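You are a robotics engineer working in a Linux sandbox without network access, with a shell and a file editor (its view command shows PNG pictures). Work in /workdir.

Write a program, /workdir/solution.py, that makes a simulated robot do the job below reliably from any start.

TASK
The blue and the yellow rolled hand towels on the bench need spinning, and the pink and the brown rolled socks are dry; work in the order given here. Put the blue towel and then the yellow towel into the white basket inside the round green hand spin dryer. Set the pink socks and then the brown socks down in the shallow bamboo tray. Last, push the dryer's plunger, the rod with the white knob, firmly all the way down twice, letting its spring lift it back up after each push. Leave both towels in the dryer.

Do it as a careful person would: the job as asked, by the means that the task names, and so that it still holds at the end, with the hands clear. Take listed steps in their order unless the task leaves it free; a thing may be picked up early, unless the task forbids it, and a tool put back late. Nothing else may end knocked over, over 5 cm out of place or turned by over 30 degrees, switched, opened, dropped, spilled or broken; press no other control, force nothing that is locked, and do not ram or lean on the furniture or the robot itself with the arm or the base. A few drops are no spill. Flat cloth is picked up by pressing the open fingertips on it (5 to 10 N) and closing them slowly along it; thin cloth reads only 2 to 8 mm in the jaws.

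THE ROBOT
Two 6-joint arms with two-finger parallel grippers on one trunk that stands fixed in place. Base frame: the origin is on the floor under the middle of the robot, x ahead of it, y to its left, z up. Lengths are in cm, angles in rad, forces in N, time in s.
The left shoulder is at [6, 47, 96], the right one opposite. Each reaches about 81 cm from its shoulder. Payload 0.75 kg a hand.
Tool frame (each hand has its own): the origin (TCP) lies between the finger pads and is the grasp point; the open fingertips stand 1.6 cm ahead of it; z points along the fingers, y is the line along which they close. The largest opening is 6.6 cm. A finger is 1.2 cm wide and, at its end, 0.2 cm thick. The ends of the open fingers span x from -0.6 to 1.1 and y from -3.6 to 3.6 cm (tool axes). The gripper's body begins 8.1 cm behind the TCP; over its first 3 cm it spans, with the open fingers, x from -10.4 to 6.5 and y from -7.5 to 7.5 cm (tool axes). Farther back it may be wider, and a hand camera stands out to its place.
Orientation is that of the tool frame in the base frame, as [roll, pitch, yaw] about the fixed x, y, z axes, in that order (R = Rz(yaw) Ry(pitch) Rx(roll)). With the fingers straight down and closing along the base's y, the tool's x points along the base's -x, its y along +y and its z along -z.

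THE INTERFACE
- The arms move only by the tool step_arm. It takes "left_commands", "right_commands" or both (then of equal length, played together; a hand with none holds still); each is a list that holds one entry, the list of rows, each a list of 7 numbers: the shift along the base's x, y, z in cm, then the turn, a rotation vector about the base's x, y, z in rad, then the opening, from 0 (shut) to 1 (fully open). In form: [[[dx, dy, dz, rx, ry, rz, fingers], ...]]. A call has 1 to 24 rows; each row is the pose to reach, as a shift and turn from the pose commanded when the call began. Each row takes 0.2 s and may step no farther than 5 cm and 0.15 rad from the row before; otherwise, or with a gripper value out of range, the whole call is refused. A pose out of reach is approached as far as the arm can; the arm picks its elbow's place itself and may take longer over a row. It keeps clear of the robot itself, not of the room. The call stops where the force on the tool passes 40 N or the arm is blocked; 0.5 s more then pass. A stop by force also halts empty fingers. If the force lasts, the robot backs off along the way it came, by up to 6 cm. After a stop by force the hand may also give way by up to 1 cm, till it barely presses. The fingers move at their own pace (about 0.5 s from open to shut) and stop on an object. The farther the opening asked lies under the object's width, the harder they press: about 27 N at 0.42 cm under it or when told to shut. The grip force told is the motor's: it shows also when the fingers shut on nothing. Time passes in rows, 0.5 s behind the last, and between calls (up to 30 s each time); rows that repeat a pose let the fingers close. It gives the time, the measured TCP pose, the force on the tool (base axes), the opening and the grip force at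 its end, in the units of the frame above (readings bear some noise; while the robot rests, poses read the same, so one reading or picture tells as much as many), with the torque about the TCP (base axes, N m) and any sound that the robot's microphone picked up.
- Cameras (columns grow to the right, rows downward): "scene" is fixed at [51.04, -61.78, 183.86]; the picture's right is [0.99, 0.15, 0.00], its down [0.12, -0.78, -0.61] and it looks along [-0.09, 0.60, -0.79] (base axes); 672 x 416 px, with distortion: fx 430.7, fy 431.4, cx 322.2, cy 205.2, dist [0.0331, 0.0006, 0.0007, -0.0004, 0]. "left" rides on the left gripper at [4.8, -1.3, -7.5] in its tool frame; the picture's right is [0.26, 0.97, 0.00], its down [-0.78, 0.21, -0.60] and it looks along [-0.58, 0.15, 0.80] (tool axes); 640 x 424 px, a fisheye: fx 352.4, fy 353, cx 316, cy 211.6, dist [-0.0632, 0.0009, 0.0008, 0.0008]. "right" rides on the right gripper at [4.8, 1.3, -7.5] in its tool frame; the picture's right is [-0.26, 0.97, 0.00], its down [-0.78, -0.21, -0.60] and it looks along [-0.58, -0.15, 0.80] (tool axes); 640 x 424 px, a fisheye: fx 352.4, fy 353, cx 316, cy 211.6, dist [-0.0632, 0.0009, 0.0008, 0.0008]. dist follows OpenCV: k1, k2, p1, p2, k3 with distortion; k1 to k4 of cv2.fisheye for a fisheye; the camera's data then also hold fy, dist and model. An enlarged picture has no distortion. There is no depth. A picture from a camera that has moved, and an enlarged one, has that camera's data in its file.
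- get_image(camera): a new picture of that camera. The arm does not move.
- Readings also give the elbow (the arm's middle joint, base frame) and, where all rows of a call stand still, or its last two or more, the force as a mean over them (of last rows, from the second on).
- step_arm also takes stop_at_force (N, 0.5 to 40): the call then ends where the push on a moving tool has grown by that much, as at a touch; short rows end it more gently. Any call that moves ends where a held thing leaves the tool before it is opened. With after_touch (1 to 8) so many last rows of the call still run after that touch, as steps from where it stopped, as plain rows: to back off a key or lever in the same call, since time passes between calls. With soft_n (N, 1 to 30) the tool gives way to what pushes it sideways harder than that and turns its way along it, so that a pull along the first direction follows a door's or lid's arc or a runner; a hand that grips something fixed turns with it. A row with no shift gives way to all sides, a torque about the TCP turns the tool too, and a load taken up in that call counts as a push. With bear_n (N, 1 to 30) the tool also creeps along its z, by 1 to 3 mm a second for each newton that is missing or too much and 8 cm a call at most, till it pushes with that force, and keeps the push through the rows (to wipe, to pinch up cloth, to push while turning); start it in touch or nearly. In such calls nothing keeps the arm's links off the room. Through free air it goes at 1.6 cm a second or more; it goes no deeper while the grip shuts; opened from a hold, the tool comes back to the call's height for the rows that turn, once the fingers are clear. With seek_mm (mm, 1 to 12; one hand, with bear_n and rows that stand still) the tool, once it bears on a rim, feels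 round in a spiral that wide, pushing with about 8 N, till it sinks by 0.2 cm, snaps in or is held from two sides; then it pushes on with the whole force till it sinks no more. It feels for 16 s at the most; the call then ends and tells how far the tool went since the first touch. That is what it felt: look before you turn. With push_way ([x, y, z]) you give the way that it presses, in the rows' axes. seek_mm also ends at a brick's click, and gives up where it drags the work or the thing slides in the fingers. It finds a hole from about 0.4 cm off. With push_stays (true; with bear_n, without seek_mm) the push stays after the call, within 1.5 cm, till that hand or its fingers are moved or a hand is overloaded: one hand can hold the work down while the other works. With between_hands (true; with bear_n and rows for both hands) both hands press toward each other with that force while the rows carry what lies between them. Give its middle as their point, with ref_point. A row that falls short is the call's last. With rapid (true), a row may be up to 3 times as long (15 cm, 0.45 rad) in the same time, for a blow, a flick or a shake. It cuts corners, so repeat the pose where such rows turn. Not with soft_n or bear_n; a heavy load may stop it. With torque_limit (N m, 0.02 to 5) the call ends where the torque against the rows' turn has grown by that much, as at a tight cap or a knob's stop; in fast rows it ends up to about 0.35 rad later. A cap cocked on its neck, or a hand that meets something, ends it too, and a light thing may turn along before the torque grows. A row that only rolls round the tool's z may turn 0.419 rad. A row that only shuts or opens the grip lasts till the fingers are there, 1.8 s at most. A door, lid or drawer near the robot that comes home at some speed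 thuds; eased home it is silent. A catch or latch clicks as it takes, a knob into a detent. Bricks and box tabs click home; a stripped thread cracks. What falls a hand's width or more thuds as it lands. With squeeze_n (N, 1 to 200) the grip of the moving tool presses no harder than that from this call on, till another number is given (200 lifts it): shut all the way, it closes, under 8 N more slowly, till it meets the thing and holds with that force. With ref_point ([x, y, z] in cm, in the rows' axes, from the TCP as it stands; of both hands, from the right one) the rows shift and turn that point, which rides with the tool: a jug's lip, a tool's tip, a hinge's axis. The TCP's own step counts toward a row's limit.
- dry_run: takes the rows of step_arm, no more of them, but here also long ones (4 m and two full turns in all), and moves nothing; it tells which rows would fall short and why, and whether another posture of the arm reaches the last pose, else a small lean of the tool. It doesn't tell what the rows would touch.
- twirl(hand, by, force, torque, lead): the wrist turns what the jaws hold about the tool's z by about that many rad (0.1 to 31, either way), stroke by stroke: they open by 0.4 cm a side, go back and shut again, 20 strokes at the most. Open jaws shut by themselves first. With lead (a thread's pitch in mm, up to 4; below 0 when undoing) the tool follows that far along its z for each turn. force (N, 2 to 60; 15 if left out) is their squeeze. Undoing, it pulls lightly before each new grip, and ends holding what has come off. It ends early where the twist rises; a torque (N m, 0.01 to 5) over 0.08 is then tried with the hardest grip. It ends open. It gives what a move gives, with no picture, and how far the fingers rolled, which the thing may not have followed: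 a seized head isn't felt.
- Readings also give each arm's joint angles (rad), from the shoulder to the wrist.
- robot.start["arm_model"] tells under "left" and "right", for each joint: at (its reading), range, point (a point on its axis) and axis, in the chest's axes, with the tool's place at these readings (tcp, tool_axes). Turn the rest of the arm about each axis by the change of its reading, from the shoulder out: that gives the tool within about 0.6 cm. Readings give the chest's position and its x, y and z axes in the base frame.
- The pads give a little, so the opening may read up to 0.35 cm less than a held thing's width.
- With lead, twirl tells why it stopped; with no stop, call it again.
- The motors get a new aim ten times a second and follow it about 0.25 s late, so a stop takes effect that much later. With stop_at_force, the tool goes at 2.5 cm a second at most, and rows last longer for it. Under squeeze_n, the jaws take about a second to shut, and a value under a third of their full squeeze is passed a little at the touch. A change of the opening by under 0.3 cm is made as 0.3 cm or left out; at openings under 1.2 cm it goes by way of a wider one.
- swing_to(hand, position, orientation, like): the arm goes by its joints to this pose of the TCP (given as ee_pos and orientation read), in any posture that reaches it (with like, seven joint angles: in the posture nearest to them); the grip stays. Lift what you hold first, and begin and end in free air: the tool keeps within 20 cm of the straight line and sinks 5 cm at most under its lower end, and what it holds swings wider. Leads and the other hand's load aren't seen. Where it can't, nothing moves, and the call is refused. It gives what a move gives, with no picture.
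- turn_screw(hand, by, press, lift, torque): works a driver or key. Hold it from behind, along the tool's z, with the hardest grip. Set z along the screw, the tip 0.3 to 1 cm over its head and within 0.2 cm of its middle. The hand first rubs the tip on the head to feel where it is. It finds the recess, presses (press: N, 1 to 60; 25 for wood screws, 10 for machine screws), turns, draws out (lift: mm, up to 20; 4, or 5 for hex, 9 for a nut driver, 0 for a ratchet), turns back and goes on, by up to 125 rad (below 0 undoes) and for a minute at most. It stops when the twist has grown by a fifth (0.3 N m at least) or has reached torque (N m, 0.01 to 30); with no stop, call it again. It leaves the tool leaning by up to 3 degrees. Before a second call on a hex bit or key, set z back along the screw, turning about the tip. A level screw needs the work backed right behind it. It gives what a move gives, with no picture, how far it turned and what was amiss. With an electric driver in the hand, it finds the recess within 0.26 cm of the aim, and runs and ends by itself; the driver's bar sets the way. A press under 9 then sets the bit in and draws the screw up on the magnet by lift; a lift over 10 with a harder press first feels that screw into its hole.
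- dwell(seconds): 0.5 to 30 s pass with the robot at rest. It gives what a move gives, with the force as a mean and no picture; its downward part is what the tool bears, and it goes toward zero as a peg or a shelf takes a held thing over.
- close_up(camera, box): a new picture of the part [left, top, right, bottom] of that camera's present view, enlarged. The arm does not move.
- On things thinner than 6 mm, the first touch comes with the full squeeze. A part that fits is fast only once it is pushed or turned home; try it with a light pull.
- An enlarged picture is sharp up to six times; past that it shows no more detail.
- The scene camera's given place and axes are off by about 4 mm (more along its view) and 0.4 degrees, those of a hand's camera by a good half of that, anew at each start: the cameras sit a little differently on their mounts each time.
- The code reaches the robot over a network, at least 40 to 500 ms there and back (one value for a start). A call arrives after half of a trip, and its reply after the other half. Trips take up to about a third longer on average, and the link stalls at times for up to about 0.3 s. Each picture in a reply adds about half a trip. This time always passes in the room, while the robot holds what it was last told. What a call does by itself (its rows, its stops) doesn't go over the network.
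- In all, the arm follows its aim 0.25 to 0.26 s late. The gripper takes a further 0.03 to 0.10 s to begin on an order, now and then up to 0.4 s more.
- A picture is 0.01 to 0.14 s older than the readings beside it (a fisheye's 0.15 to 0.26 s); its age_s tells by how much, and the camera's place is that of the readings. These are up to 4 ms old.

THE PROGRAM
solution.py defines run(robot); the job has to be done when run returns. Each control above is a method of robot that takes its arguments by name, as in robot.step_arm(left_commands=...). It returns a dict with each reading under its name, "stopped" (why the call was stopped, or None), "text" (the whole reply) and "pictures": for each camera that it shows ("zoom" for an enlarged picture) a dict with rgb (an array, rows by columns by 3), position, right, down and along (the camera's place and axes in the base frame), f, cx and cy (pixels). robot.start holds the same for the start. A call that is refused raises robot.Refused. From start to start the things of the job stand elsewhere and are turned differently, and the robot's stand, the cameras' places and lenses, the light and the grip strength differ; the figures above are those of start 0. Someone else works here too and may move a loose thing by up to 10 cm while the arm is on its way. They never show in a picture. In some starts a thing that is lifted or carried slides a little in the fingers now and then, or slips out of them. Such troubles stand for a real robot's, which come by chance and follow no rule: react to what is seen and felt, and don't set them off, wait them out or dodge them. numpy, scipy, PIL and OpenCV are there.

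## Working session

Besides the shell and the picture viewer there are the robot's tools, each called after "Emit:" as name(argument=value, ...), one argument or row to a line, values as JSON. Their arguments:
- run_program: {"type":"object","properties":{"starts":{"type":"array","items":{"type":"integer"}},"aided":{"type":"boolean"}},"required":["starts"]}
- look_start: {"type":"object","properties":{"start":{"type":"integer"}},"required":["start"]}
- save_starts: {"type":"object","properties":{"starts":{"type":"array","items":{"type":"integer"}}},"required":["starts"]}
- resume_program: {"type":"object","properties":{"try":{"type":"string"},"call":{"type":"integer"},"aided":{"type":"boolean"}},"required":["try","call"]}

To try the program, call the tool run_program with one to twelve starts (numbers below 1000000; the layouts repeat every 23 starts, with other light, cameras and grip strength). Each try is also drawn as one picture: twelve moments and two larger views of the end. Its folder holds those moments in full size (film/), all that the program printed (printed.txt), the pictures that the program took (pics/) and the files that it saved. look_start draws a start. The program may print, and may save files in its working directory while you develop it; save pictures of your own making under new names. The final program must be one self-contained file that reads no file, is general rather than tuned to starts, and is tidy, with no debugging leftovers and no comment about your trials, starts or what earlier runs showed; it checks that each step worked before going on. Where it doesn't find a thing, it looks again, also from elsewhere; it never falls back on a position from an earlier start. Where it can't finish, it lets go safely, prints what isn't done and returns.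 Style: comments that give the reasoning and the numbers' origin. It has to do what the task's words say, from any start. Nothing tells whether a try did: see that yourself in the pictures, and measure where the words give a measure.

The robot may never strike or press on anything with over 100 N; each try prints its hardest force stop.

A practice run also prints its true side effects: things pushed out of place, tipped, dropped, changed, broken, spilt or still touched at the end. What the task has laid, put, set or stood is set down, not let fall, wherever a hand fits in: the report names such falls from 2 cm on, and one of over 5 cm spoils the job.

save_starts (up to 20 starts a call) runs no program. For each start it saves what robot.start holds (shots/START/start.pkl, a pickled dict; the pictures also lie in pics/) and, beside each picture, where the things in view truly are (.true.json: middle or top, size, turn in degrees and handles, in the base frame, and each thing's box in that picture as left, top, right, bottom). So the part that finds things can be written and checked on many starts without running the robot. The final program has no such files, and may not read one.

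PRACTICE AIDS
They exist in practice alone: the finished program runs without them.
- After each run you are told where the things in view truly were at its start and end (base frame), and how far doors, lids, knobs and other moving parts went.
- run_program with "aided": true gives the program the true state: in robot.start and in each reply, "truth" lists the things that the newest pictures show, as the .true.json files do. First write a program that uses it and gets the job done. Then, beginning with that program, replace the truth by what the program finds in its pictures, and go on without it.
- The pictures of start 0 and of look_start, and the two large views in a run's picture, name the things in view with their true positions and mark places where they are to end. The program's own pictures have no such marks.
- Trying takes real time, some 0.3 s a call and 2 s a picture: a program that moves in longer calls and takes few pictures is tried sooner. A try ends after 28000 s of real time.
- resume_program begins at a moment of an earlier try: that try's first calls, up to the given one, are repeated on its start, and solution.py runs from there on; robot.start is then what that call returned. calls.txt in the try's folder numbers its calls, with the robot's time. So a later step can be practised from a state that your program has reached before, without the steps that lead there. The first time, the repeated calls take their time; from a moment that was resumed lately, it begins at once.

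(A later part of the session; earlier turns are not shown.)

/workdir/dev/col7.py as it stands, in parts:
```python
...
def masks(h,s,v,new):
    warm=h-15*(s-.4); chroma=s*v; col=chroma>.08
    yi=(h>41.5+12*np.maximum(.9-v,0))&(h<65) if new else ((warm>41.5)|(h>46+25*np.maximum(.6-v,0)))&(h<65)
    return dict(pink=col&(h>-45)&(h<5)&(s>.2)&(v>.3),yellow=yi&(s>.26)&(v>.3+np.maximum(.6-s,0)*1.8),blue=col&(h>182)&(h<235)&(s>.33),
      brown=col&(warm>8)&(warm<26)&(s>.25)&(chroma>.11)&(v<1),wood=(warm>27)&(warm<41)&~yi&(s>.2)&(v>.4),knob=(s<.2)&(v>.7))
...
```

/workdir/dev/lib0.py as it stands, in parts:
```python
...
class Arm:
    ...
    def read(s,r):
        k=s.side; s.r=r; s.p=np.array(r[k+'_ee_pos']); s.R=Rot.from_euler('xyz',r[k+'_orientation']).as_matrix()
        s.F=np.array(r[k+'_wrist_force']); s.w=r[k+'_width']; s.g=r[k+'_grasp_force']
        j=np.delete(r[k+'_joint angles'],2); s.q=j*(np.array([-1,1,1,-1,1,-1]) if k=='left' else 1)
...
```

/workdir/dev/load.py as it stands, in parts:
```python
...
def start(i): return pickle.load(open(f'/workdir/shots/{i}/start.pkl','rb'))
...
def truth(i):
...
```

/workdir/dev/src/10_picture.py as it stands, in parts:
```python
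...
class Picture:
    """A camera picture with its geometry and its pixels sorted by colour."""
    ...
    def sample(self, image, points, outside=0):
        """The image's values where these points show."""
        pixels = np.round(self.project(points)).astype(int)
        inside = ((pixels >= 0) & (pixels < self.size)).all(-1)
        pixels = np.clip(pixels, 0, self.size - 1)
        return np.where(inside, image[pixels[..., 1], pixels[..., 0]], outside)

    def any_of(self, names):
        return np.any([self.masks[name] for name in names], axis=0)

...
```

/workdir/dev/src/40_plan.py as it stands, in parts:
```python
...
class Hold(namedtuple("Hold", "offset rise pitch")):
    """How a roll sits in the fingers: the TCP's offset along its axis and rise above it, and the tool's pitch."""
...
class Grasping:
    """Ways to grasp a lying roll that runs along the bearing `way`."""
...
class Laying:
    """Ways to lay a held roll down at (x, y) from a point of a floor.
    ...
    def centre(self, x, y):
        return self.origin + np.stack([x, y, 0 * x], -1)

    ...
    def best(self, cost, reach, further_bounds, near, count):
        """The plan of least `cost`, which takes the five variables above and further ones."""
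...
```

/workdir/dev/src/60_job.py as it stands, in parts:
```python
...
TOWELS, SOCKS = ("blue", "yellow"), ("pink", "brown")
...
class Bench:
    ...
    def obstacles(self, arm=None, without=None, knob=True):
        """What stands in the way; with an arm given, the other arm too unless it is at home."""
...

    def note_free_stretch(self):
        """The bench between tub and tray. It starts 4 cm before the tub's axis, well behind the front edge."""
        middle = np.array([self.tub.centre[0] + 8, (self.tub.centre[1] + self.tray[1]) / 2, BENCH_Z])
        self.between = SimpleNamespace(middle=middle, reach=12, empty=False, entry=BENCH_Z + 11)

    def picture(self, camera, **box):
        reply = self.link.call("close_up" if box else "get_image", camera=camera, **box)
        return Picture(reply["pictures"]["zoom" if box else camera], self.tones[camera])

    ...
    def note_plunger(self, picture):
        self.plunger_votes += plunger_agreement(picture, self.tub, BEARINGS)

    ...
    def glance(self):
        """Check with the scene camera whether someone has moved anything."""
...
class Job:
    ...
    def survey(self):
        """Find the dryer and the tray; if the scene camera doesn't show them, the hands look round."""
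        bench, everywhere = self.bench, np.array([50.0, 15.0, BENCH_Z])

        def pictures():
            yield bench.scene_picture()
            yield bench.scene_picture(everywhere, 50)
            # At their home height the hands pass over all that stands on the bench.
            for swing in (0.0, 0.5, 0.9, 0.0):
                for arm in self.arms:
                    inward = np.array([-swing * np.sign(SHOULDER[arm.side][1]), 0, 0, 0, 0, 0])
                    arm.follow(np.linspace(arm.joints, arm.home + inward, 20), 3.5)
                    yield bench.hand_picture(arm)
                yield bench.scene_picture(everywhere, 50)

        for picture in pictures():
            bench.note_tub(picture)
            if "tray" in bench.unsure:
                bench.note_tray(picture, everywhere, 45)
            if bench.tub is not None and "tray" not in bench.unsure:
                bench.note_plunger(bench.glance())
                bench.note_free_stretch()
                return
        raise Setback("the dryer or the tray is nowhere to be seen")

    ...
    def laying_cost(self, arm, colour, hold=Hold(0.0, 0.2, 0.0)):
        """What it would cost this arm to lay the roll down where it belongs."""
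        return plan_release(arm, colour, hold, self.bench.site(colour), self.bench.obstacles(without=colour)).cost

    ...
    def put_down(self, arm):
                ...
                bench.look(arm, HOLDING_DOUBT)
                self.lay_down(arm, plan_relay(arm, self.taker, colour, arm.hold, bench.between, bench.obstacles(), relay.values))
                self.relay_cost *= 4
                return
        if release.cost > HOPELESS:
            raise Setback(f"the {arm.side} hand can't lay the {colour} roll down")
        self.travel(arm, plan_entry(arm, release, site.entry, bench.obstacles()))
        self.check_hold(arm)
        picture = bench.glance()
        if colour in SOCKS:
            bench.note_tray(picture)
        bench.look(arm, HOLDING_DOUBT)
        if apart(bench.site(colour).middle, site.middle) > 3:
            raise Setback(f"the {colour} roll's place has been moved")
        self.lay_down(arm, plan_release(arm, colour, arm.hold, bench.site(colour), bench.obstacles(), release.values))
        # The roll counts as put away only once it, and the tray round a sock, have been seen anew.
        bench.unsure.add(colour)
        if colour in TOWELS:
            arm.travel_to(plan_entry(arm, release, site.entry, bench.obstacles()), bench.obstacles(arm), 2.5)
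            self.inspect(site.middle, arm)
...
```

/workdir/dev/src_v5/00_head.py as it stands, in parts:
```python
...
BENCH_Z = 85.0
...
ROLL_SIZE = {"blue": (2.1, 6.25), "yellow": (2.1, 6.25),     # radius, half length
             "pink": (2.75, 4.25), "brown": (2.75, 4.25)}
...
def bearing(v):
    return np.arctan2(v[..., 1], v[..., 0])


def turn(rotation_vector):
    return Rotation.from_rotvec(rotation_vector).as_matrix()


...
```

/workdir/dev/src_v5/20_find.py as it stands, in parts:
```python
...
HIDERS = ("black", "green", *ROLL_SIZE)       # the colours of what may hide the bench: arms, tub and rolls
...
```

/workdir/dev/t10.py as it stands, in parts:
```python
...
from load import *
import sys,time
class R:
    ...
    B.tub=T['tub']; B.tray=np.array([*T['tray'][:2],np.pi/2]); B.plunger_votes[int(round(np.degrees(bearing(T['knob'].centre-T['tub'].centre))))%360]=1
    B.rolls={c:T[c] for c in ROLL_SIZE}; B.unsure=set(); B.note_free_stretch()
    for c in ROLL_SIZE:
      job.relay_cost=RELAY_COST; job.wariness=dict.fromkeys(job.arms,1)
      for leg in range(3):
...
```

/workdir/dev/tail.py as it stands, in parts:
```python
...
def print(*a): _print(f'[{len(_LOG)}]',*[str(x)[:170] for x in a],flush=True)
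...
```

View /workdir/dev/a.png

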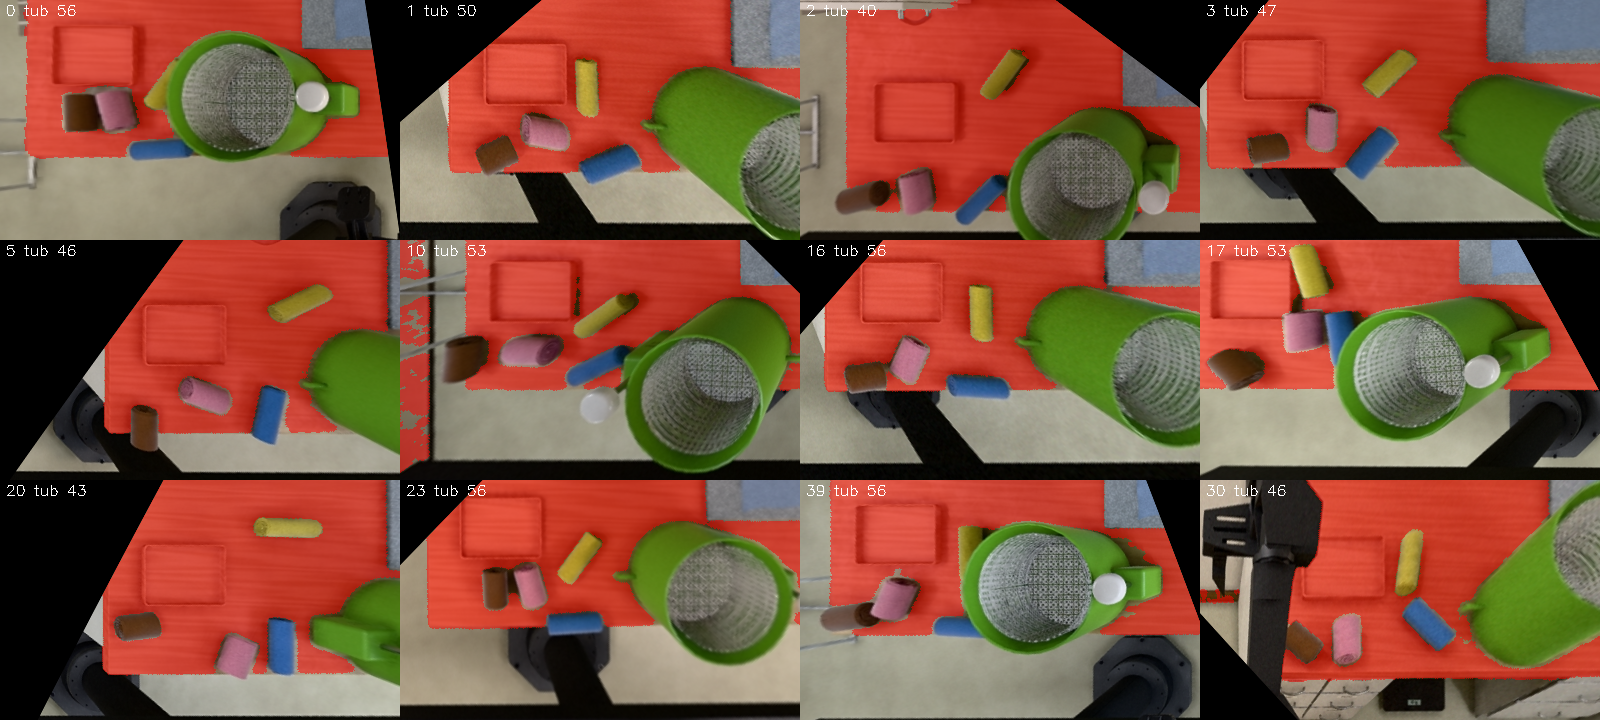

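```bash
cd /workdir/dev; cp -r src src_v6; cat > t43.py <<'E'
from load import *
import os
def find_front(picture, tub, tray):
    xs = tub.centre[0] - np.arange(6, 26, 0.5)
    points = np.stack(np.meshgrid(xs, np.linspace(tub.centre[1], tray[1] + 8, 50), BENCH_Z, indexing="ij"), -1)[:, :, 0]
    wood = picture.sample(picture.masks["wood"], points).sum(1)
    shown = picture.sample(~picture.any_of(HIDERS), points).sum(1)
    k=np.argmin(wood > 0.6 * shown + 2)
    return xs[k], wood, shown,k
for i in sorted(map(int,os.listdir('/workdir/shots'))):
    p=Picture(start(i)['pictures']['scene']); T=truth(i); x,w,s,k=find_front(p,T['tub'],T['tray'])
    print(i,i%23,f"front {x:.1f} tub{x-T['tub'].centre[0]:.1f} roll{min(T[c].centre[0] for c in ROLL_SIZE)-x:.1f}", w[max(k-3,0):k+6],s[max(k-3,0):k+6], 'floor wood',w[k+3:].sum())
E
python3 t43.py | sort -k2,2n
```

```text
0 0 front 49.5 tub-6.0 roll-5.7 [ 7  7  7  7 11 16] [30 30 31 32 35 43] floor wood 248
23 0 front 43.0 tub-12.5 roll0.8 [31 31 28 16  2  0  0  0  0] [34 34 35 34 26 25 28 28 26] floor wood 0
1 1 front 37.0 tub-13.5 roll3.6 [24 25 26 23  2  0  0  0  0] [27 30 32 36 37 32 32 35 37] floor wood 0
24 1 front 35.5 tub-15.0 roll5.1 [48 49 49  1  0  0  0  0  0] [50 50 50 50 42 37 37 46 50] floor wood 0
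2 2 front 34.5 tub-6.0 roll-3.3 [14 13 12 13  9  9] [36 34 35 34 32 33] floor wood 149
25 2 front 27.0 tub-13.5 roll4.2 [23 24 25 20  0  0  0  0  0] [29 34 37 39 36 37 37 37 38] floor wood 0
26 3 front 37.4 tub-10.0 roll4.3 [27 29 29 15  0  0  0  0  0] [30 34 37 38 30 29 29 29 35] floor wood 0
3 3 front 37.9 tub-9.5 roll3.8 [31 33 31 17  0  0  0  0  0] [33 38 40 40 26 26 27 29 30] floor wood 0
27 4 front 34.5 tub-6.0 roll-2.3 [12 12 10 10 10 10] [34 33 32 32 31 31] floor wood 230
4 4 front 34.5 tub-6.0 roll-2.3 [11 12 11 11 11 13] [34 33 33 32 30 31] floor wood 303
28 5 front 30.5 tub-15.0 roll4.6 [42 41 41 18  2  0  0  0  0] [46 48 50 48 37 36 36 47 50] floor wood 0
5 5 front 31.5 tub-14.0 roll3.6 [33 32 31  4  0  0  0  0  0] [38 38 40 41 43 43 43 46 47] floor wood 0
29 6 front 34.5 tub-6.0 roll-3.4 [14 12 10 10  7  8] [38 35 32 29 27 26] floor wood 289
6 6 front 34.5 tub-6.0 roll-3.4 [7 6 6 5 5 5] [37 37 37 36 36 36] floor wood 50
30 7 front 30.0 tub-15.5 roll7.5 [50 50 50 16  1  0  0  0  0] [50 50 50 50 38 38 37 37 36] floor wood 0
7 7 front 32.0 tub-13.5 roll5.5 [28 30 29 22  1  0  0  0  0] [34 35 35 38 38 37 38 38 40] floor wood 0
31 8 front 34.5 tub-6.0 roll-0.6 [ 9 10 13 16 17 17] [28 30 32 37 36 38] floor wood 227
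8 8 front 28.0 tub-12.5 roll5.9 [32 32 31 15  0  0  0  0  0] [34 35 36 36 33 32 31 35 34] floor wood 0
32 9 front 34.5 tub-6.0 roll0.0 [ 8 12 15 19 25 25] [20 24 26 32 30 30] floor wood 386
9 9 front 27.0 tub-13.5 roll7.5 [36 37 36 14  0  0  0  0  0] [42 43 44 45 33 34 34 35 36] floor wood 0
10 10 front 46.6 tub-6.0 roll2.9 [15 17 17 18 19 20] [38 39 39 41 42 43] floor wood 107
33 10 front 40.6 tub-12.0 roll8.9 [43 44 44  3  0  0  0  0  0] [44 44 45 46 48 50 50 50 50] floor wood 0
11 11 front 32.0 tub-13.5 roll4.9 [35 35 34 22  1  0  0  0  0] [39 39 41 44 32 25 27 29 29] floor wood 0
34 11 front 32.5 tub-13.0 roll4.4 [34 34 35 23  1  0  0  0  0] [38 39 41 43 27 25 26 24 24] floor wood 0
12 12 front 34.0 tub-6.5 roll2.1 [15 14 15 18 20 23 24] [19 21 20 22 24 27 29] floor wood 388
35 12 front 25.0 tub-15.5 roll11.1 [50 50 38  2  0  0  0  0  0] [50 50 50 36 35 35 35 35 36] floor wood 0
13 13 front 34.5 tub-6.0 roll-4.1 [21 13 11 10 10 11] [44 44 45 35 33 32] floor wood 150
36 13 front 34.5 tub-6.0 roll-4.1 [24 24 20 15 14 13] [44 45 47 45 42 37] floor wood 176
14 14 front 39.5 tub-6.0 roll-2.0 [14 15 17 19 19 23] [20 20 22 23 24 26] floor wood 387
37 14 front 39.5 tub-6.0 roll-2.0 [12 12 12 12 15 15] [31 33 31 32 35 33] floor wood 170
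15 15 front 34.5 tub-6.0 roll2.5 [19 19 20 21 21 23] [38 38 39 40 41 42] floor wood 398
38 15 front 34.5 tub-6.0 roll2.5 [ 9  9 11 13 13 15] [35 37 38 40 40 41] floor wood 262
16 16 front 46.0 tub-9.5 roll-1.8 [27 28 29 21 20 20 20 23 24] [30 30 32 32 30 25 25 26 27] floor wood 113
39 16 front 49.5 tub-6.0 roll-5.3 [10 11 11 12 12 12] [39 38 37 36 36 37] floor wood 178
17 17 front 46.7 tub-6.0 roll1.3 [14 14 14 15 15 16] [39 38 39 39 39 40] floor wood 94
18 18 front 32.5 tub-13.0 roll3.1 [38 38 37 16  0  0  0  0  0] [39 39 40 40 27 27 28 31 31] floor wood 0
19 19 front 39.5 tub-6.0 roll-2.6 [16 16 18 19 20 21] [35 34 35 36 38 40] floor wood 353
20 20 front 31.4 tub-12.0 roll6.3 [29 29 28 17  0  0  0  0  0] [32 34 36 41 44 46 49 50 50] floor wood 0
21 21 front 26.1 tub-6.0 roll0.4 [11 11  8  8  8  8] [33 34 34 34 35 37] floor wood 48
22 22 front 37.0 tub-13.5 roll6.5 [36 36 35  6  0  0  0  0  0] [39 40 41 42 34 36 38 39 40] floor wood 0
```

```bash
cd /workdir/dev; cat >> src/20_find.py <<'E'


def find_front(picture, tub, tray):
    """The x at which the wood ends toward the robot. Where that doesn't show, it is the least
    that the tub needs to stand on the bench."""
    xs = tub.centre[0] - np.arange(9, 20, 0.5)
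    lines = np.stack(np.meshgrid(xs, np.linspace(tub.centre[1], tray[1] + 8, 50), BENCH_Z), -1)[:, :, 0]
    return xs[np.argmin(picture.sample(picture.masks["wood"], lines).sum(0) > 3)]
E
cat > t43.py <<'E'
from load import *
import os
for i in sorted(map(int,os.listdir('/workdir/shots')),key=lambda i:i%23):
    p=Picture(start(i)['pictures']['scene']); T=truth(i); x=find_front(p,T['tub'],T['tray'])
    print(f"{i} L{i%23} front {x:.1f} tub{x-T['tub'].centre[0]:.1f} roll{min(T[c].centre[0] for c in ROLL_SIZE)-x:.1f}",end=' | ')
E
python3 t43.py
python3 - <<'E'
import re
p='/workdir/dev/src/60_job.py'; s=open(p).read()
s=s.replace('''    def note_free_stretch(self):
        """The bench between tub and tray. It starts 4 cm before the tub's axis, well behind the front edge."""
        middle = np.array([self.tub.centre[0] + 8, (self.tub.centre[1] + self.tray[1]) / 2, BENCH_Z])
        self.between = SimpleNamespace(middle=middle, reach=12, empty=False, entry=BENCH_Z + 11)
''','''    def note_free_stretch(self, front):
        """The bench between tub and tray, from 5.5 cm behind its front edge on."""
        middle = np.array([front + 5.5 + 12, (self.tub.centre[1] + self.tray[1]) / 2, BENCH_Z])
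        self.between = SimpleNamespace(middle=middle, reach=12, empty=False, entry=BENCH_Z + 11)
''')
s=s.replace('''                bench.note_plunger(bench.glance())
                bench.note_free_stretch()
''','''                picture = bench.glance()
                bench.note_plunger(picture)
                bench.note_free_stretch(find_front(picture, bench.tub, bench.tray))
''')
open(p,'w').write(s)
p='/workdir/dev/t10.py'; s=open(p).read()
s=s.replace("B.note_free_stretch()","B.note_free_stretch(T['tub'].centre[0]-9.5 if os.environ.get('OLD') else find_front(Picture(start(i)['pictures']['scene']),T['tub'],T['tray']))\n    if os.environ.get('BAD'):\n        job.arms[1].shift=np.array([-1.5,-1.5,0]); job.arms[1].twist=turn(np.radians([9,2,0])); job.arms[0].shift=np.array([-1.,0,0]); job.arms[0].twist=turn(np.radians([-4,0,0]))").replace('import sys,time','import sys,time,os').replace("for c in ROLL_SIZE:\n      job","for c in (TOWELS if os.environ.get('TW') else ROLL_SIZE):\n      job")
open(p,'w').write(s)
E
(OLD=1 BAD=1 TW=1 python3 t10.py 0 16 17 10 > o1.txt &  BAD=1 TW=1 python3 t10.py 0 16 17 10 > o2.txt; wait); echo; cut -c1-230 o1.txt; echo; cut -c1-230 o2.txt
```

```text
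23 L0 front 42.5 tub-13.0 roll1.3 | 0 L0 front 40.0 tub-15.5 roll3.8 | 24 L1 front 35.5 tub-15.0 roll5.1 | 1 L1 front 36.5 tub-14.0 roll4.1 | 2 L2 front 26.5 tub-14.0 roll4.7 | 25 L2 front 26.5 tub-14.0 roll4.7 | 3 L3 front 37.4 tub-10.0 roll4.3 | 26 L3 front 36.9 tub-10.5 roll4.8 | 27 L4 front 26.0 tub-14.5 roll6.2 | 4 L4 front 26.0 tub-14.5 roll6.2 | 5 L5 front 31.0 tub-14.5 roll4.1 | 28 L5 front 30.0 tub-15.5 roll5.1 | 6 L6 front 31.5 tub-9.0 roll-0.4 | 29 L6 front 26.0 tub-14.5 roll5.1 | 30 L7 front 29.5 tub-16.0 roll8.0 | 7 L7 front 31.5 tub-14.0 roll6.0 | 8 L8 front 27.5 tub-13.0 roll6.4 | 31 L8 front 26.5 tub-14.0 roll7.4 | 9 L9 front 26.5 tub-14.0 roll8.0 | 32 L9 front 26.0 tub-14.5 roll8.5 | 33 L10 front 40.6 tub-12.0 roll8.9 | 10 L10 front 42.1 tub-10.5 roll7.4 | 11 L11 front 31.5 tub-14.0 roll5.4 | 34 L11 front 32.0 tub-13.5 roll4.9 | 35 L12 front 25.0 tub-15.5 roll11.1 | 12 L12 front 26.5 tub-14.0 roll9.6 | 13 L13 front 27.0 tub-13.5 roll3.4 | 36 L13 front 27.0 tub-13.5 roll3.4 | 14 L14 front 31.0 tub-14.5 roll6.5 | 37 L14 front 32.5 tub-13.0 roll5.0 | 15 L15 front 25.5 tub-15.0 roll11.5 | 38 L15 front 25.5 tub-15.0 roll11.5 | 39 L16 front 40.5 tub-15.0 roll3.7 | 16 L16 front 42.0 tub-13.5 roll2.2 | 17 L17 front 42.2 tub-10.5 roll5.8 | 18 L18 front 32.0 tub-13.5 roll3.6 | 19 L19 front 31.0 tub-14.5 roll5.9 | 20 L20 front 30.9 tub-12.5 roll6.8 | 21 L21 front 21.6 tub-10.5 roll4.9 | 22 L22 front 36.5 tub-14.0 roll7.0 | 
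0 bl 4s r c3 k-9 l21 p-48 o0.2 u0.6(b0.0 r5.3 l5.6 f0.1 e0.7)> |put c3 3,-2 l17 p-23(b0.0 r2.0 l9.0 f0.5 e0.8)>>> view c2 14>
0 ye 2s l c0 k0 l0 p-29 o0.3 u0.2(b0.0 r8.7 l4.0 f0.7 e0.9)>> |RELAY(96) c5 -12,0 l9 p-38(b0.0 r4.3 l3.2 f0.6 e1.3)>>>
0 ye 2s r c3 k6 l-16 p-59 o1.6 u0.4(b0.0 r2.8 l3.3 f0.3 e0.7)>> |put c13 0,3 l-6 p-33(b0.0 r0.2 l0.1 f0.9 e1.1)>>[0.6@59s29,2.8 OV0.0 L14]>[0.6@0s24,2.2 OV0.0 L16] view c2 14>
16 bl 3s r c3 k-8 l19 p-47 o0.4 u0.5(b0.0 r5.8 l7.5 f0.1 e0.7)> |put c3 3,-2 l17 p-22(b0.0 r2.0 l9.0 f0.5 e0.8)>>> view c2 14>
16 ye 2s l c1 k-1 l7 p-39 o0.4 u0.2(b0.0 r5.8 l4.0 f0.4 e0.8)>> |RELAY(98) c4 -12,-1 l8 p-35(b0.0 r3.4 l2.7 f0.7 e1.2)>>>
16 ye 3s r c3 k2 l-14 p-59 o1.8 u0.4(b0.0 r2.8 l3.0 f0.3 e0.7)>> |put c14 1,3 l-7 p-31(b0.0 r0.1 l0.1 f0.8 e1.1)>>[0.5@59s29,1.6 OV0.0 L14]>[0.5@0s24,2.0 OV0.0 L16] view c2 14>
17 bl 3s l c0 k-0 l0 p-15 o0.2 u0.2(b0.0 r8.9 l0.9 f0.6 e0.9)> |RELAY(109) c5 -12,-1 l-5 p-7(b0.0 r7.6 l5.5 f0.7 e0.9)>>>
17 bl 5s r c3 k1 l3 p-57 o2.2 u0.4(b0.0 r2.6 l3.0 f1.0 e0.6)>> |put c13 3,-1 l12 p-27(b0.0 r0.4 l9.0 f0.6 e1.2)>>[0.7@59s29,12.2 OV0.0 L14]>[0.7@0s24,2.5 OV0.0 L16] view c2 13>
17 ye 2s l c1 k2 l9 p-44 o1.0 u0.3(b0.0 r9.0 l1.2 f0.4 e0.8)>> |RELAY(94) c4 -12,-3 l2 p-45(b0.0 r3.5 l2.9 f1.1 e1.4)>>>
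17 ye 3s r c3 k1 l-16 p-59 o1.6 u0.4(b0.0 r2.8 l2.5 f0.3 e0.7)>> |put c15 1,4 l-20 p-30(b0.0 r0.1 l0.4 f0.3 e1.2)>>[0.8@59s29,1.1 OV0.0 L16]>[0.8@0s24,1.5 OV0.0 L15] view c1 13>
10 bl 3s r c4 k-5 l30 p-23 o0.0 u0.9(b0.0 r2.9 l3.5 f0.0 e0.7)> |put c1 3,-0 l17 p-13(b0.0 r2.4 l9.0 f0.9 e1.4)>>> view c0 12>
10 ye 2s l c1 k1 l-6 p-51 o0.6 u0.2(b0.0 r9.0 l2.1 f0.5 e0.8)>> |RELAY(341) c1 -12,2 l14 p-49(b0.0 r4.3 l9.0 f0.5 e1.0)>>>
10 ye 3s r c1 k-0 l-5 p-31 o0.4 u0.2(b0.0 r2.7 l9.0 f0.4 e0.9)>> |put c3 -3,2 l-18 p-13(b0.0 r2.2 l0.6 f0.1 e1.2)>>> view c1 12>

0 bl 4s r c3 k-9 l21 p-48 o0.2 u0.6(b0.0 r5.3 l5.6 f0.1 e0.7)> |put c3 3,-2 l17 p-23(b0.0 r2.0 l9.0 f0.5 e0.8)>>> view c2 14>
0 ye 2s l c0 k0 l0 p-29 o0.3 u0.2(b0.0 r8.7 l4.0 f0.7 e0.9)>> |RELAY(96) c1 -12,-2 l3 p-26(b0.0 r3.1 l6.6 f0.8 e1.0)>>>
0 ye 2s r c1 k0 l-6 p-43 o0.5 u0.2(b0.0 r3.0 l6.3 f0.5 e0.8)>> |put c4 0,4 l-17 p-17(b0.0 r1.9 l0.5 f0.2 e0.7)>>> view c1 14>
16 bl 4s r c3 k-9 l19 p-48 o0.3 u0.6(b0.0 r5.9 l7.5 f0.2 e0.7)> |put c3 3,-2 l17 p-23(b0.0 r2.0 l9.0 f0.5 e0.8)>>> view c2 13>
16 ye 1s l c1 k-1 l7 p-39 o0.4 u0.2(b0.0 r5.8 l4.0 f0.4 e0.9)>> |RELAY(95) c3 -12,-3 l15 p-44(b0.0 r3.2 l4.3 f0.5 e1.2)>>>
16 ye 2s r c2 k-2 l6 p-51 o1.0 u0.2(b0.0 r2.8 l4.4 f0.6 e0.8)>> |put c7 -0,3 l-12 p-25(b0.0 r1.3 l0.2 f0.4 e0.9)>>[0.9@59s0,3.1 OV0.0 L16]> view c2 14>
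17 bl 3s l c0 k0 l1 p-15 o0.2 u0.2(b0.0 r8.9 l0.9 f0.6 e0.9)> |RELAY(111) c4 -12,-5 l13 p-19(b0.0 r3.8 l2.4 f0.4 e1.3)>>>
17 bl 4s r c2 k2 l-13 p-58 o1.5 u0.3(b0.0 r2.8 l2.4 f0.3 e0.7)>> |put c10 1,3 l-18 p-29(b0.0 r0.6 l7.4 f0.3 e1.2)>>[1.0@54s0,8.8 OV0.0 L14]>[1.2@0s24,2.4 OV0.0 L15] view c1 13>
17 ye 2s l c1 k2 l9 p-43 o1.1 u0.3(b0.0 r9.0 l1.2 f0.4 e0.8)>> |RELAY(111) c5 -12,-4 l12 p-22(b0.0 r3.4 l2.8 f0.5 e1.2)>>>
17 ye 3s r c3 k-3 l5 p-55 o2.0 u0.3(b0.0 r2.4 l2.3 f0.7 e0.7)>> |put c11 3,-2 l12 p-29(b0.0 r0.4 l0.3 f0.5 e1.2)>>[0.7@59s29,1.4 OV0.0 L15]>[0.7@0s24,1.8 OV0.0 L18] view c1 13>
10 bl 3s r c4 k-6 l30 p-24 o-0.0 u0.9(b0.0 r3.0 l3.5 f0.0 e0.7)> |put c1 -0,-3 l17 p-13(b0.0 r2.4 l7.6 f0.8 e1.2)>>> view c1 12>
10 ye 2s l c1 k1 l-6 p-51 o0.6 u0.2(b0.0 r9.0 l2.1 f0.5 e0.8)>> |RELAY(330) c1 -12,4 l5 p-45(b0.0 r6.4 l9.0 f0.9 e0.9)>>>
10 ye 3s r c1 k1 l-6 p-33 o0.3 u0.2(b0.0 r4.7 l9.0 f0.4 e0.9)>> |put c2 -0,3 l20 p-13(b0.0 r2.3 l0.7 f0.1 e0.9)>>> view c0 3>
```

```bash
cd /workdir/dev; cat > t44.py <<'E'
from load import *
import sys
class R:
    class Refused(Exception): pass
i=int(sys.argv[1]); r=R(); r.start=dict(start(i)); job=Job(r); B=job.bench; T=truth(i)
B.tub=T['tub']; B.tray=np.array([*T['tray'][:2],np.pi/2]); B.plunger_votes[int(round(np.degrees(bearing(T['knob'].centre-T['tub'].centre))))%360]=1
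B.rolls={c:T[c] for c in ROLL_SIZE}; B.unsure=set(); B.note_free_stretch(find_front(Picture(start(i)['pictures']['scene']),T['tub'],T['tray']))
job.arms[1].shift=np.array([-1.5,-1.5,0]); job.arms[1].twist=turn(np.radians([9,2,0]))
L,Rr=job.arms; c='blue'; ob=B.obstacles(without=c)
print('release'); 
for p in (-.4,-.6,-.8,-1.0):
    print(p,[round(job.laying_cost(Rr,c,Hold(o,.3,p)),1) for o in (-1,0,1,2,3)])
print('relay with fixed taker hold')
lay=Laying(L,c,Hold(0.,.2,-.3),B.between.middle,ob); gr=Grasping(Rr,lay.radius,ob)
for p in (-.4,-.6,-.8,-1.0):
    row=[]
    for o in (-1,0,1,2,3):
        def cost(x,y,yaw,lean,pitch,flip,tl,rise,skew): return lay.cost(x,y,yaw,lean,pitch)+gr.cost(lay.centre(x,y),yaw+np.pi*(flip>0),skew,tl,o+0*x,rise,p+0*x)
        pl=lay.best(cost,12,[(-1,1),(-.8,.8),(0,1),(-.45,.45)],None,12000); row.append(f'{pl.cost:.1f}(l{pl.values[6]:.1f})')
    print(p,row,pl.roll.centre)
E
(python3 t44.py 16 > o1.txt & python3 t44.py 17 > o2.txt; wait); cat o1.txt o2.txt
```

```text
release
-0.4 [np.float64(1.6), np.float64(2.2), np.float64(3.3), np.float64(4.9), np.float64(7.3)]
-0.6 [np.float64(1.8), np.float64(2.5), np.float64(4.0), np.float64(5.5), np.float64(7.6)]
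-0.8 [np.float64(2.3), np.float64(3.1), np.float64(4.7), np.float64(6.8), np.float64(11.0)]
-1.0 [np.float64(4.2), np.float64(5.5), np.float64(8.4), np.float64(12.6), np.float64(18.4)]
relay with fixed taker hold
-0.4 ['6.7(l0.6)', '4.8(l0.6)', '5.9(l0.5)', '6.1(l0.6)', '9.6(l-0.5)'] [47.5   8.18 87.1 ]
-0.6 ['8.4(l0.5)', '4.2(l0.5)', '4.1(l0.5)', '3.6(l-0.2)', '4.1(l0.2)'] [47.5  8.3 87.1]
-0.8 ['3.3(l0.2)', '2.4(l0.3)', '1.8(l-0.1)', '1.8(l0.0)', '2.4(l-0.1)'] [47.51  7.3  87.1 ]
-1.0 ['2.9(l0.2)', '1.7(l-0.2)', '1.8(l-0.1)', '2.3(l-0.2)', '3.0(l-0.1)'] [47.5  13.36 87.1 ]
release
-0.4 [np.float64(1.3), np.float64(1.7), np.float64(2.5), np.float64(3.9), np.float64(5.7)]
-0.6 [np.float64(1.5), np.float64(2.1), np.float64(3.4), np.float64(4.4), np.float64(6.4)]
-0.8 [np.float64(2.1), np.float64(2.8), np.float64(4.3), np.float64(6.7), np.float64(11.0)]
-1.0 [np.float64(3.9), np.float64(5.5), np.float64(8.3), np.float64(12.4), np.float64(18.1)]
relay with fixed taker hold
-0.4 ['15.2(l0.8)', '11.5(l0.7)', '12.9(l0.7)', '10.0(l0.6)', '12.4(l0.7)'] [47.71  8.55 87.1 ]
-0.6 ['12.3(l0.7)', '9.3(l0.6)', '5.9(l0.7)', '7.8(l0.6)', '10.0(l-0.4)'] [47.71  9.79 87.1 ]
-0.8 ['6.0(l0.5)', '5.2(l0.6)', '4.4(l-0.4)', '4.3(l-0.3)', '5.4(l-0.2)'] [47.71  9.72 87.1 ]
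-1.0 ['4.7(l0.5)', '3.3(l-0.3)', '2.8(l-0.1)', '2.5(l-0.2)', '3.2(l-0.2)'] [47.71 12.17 87.1 ]
```

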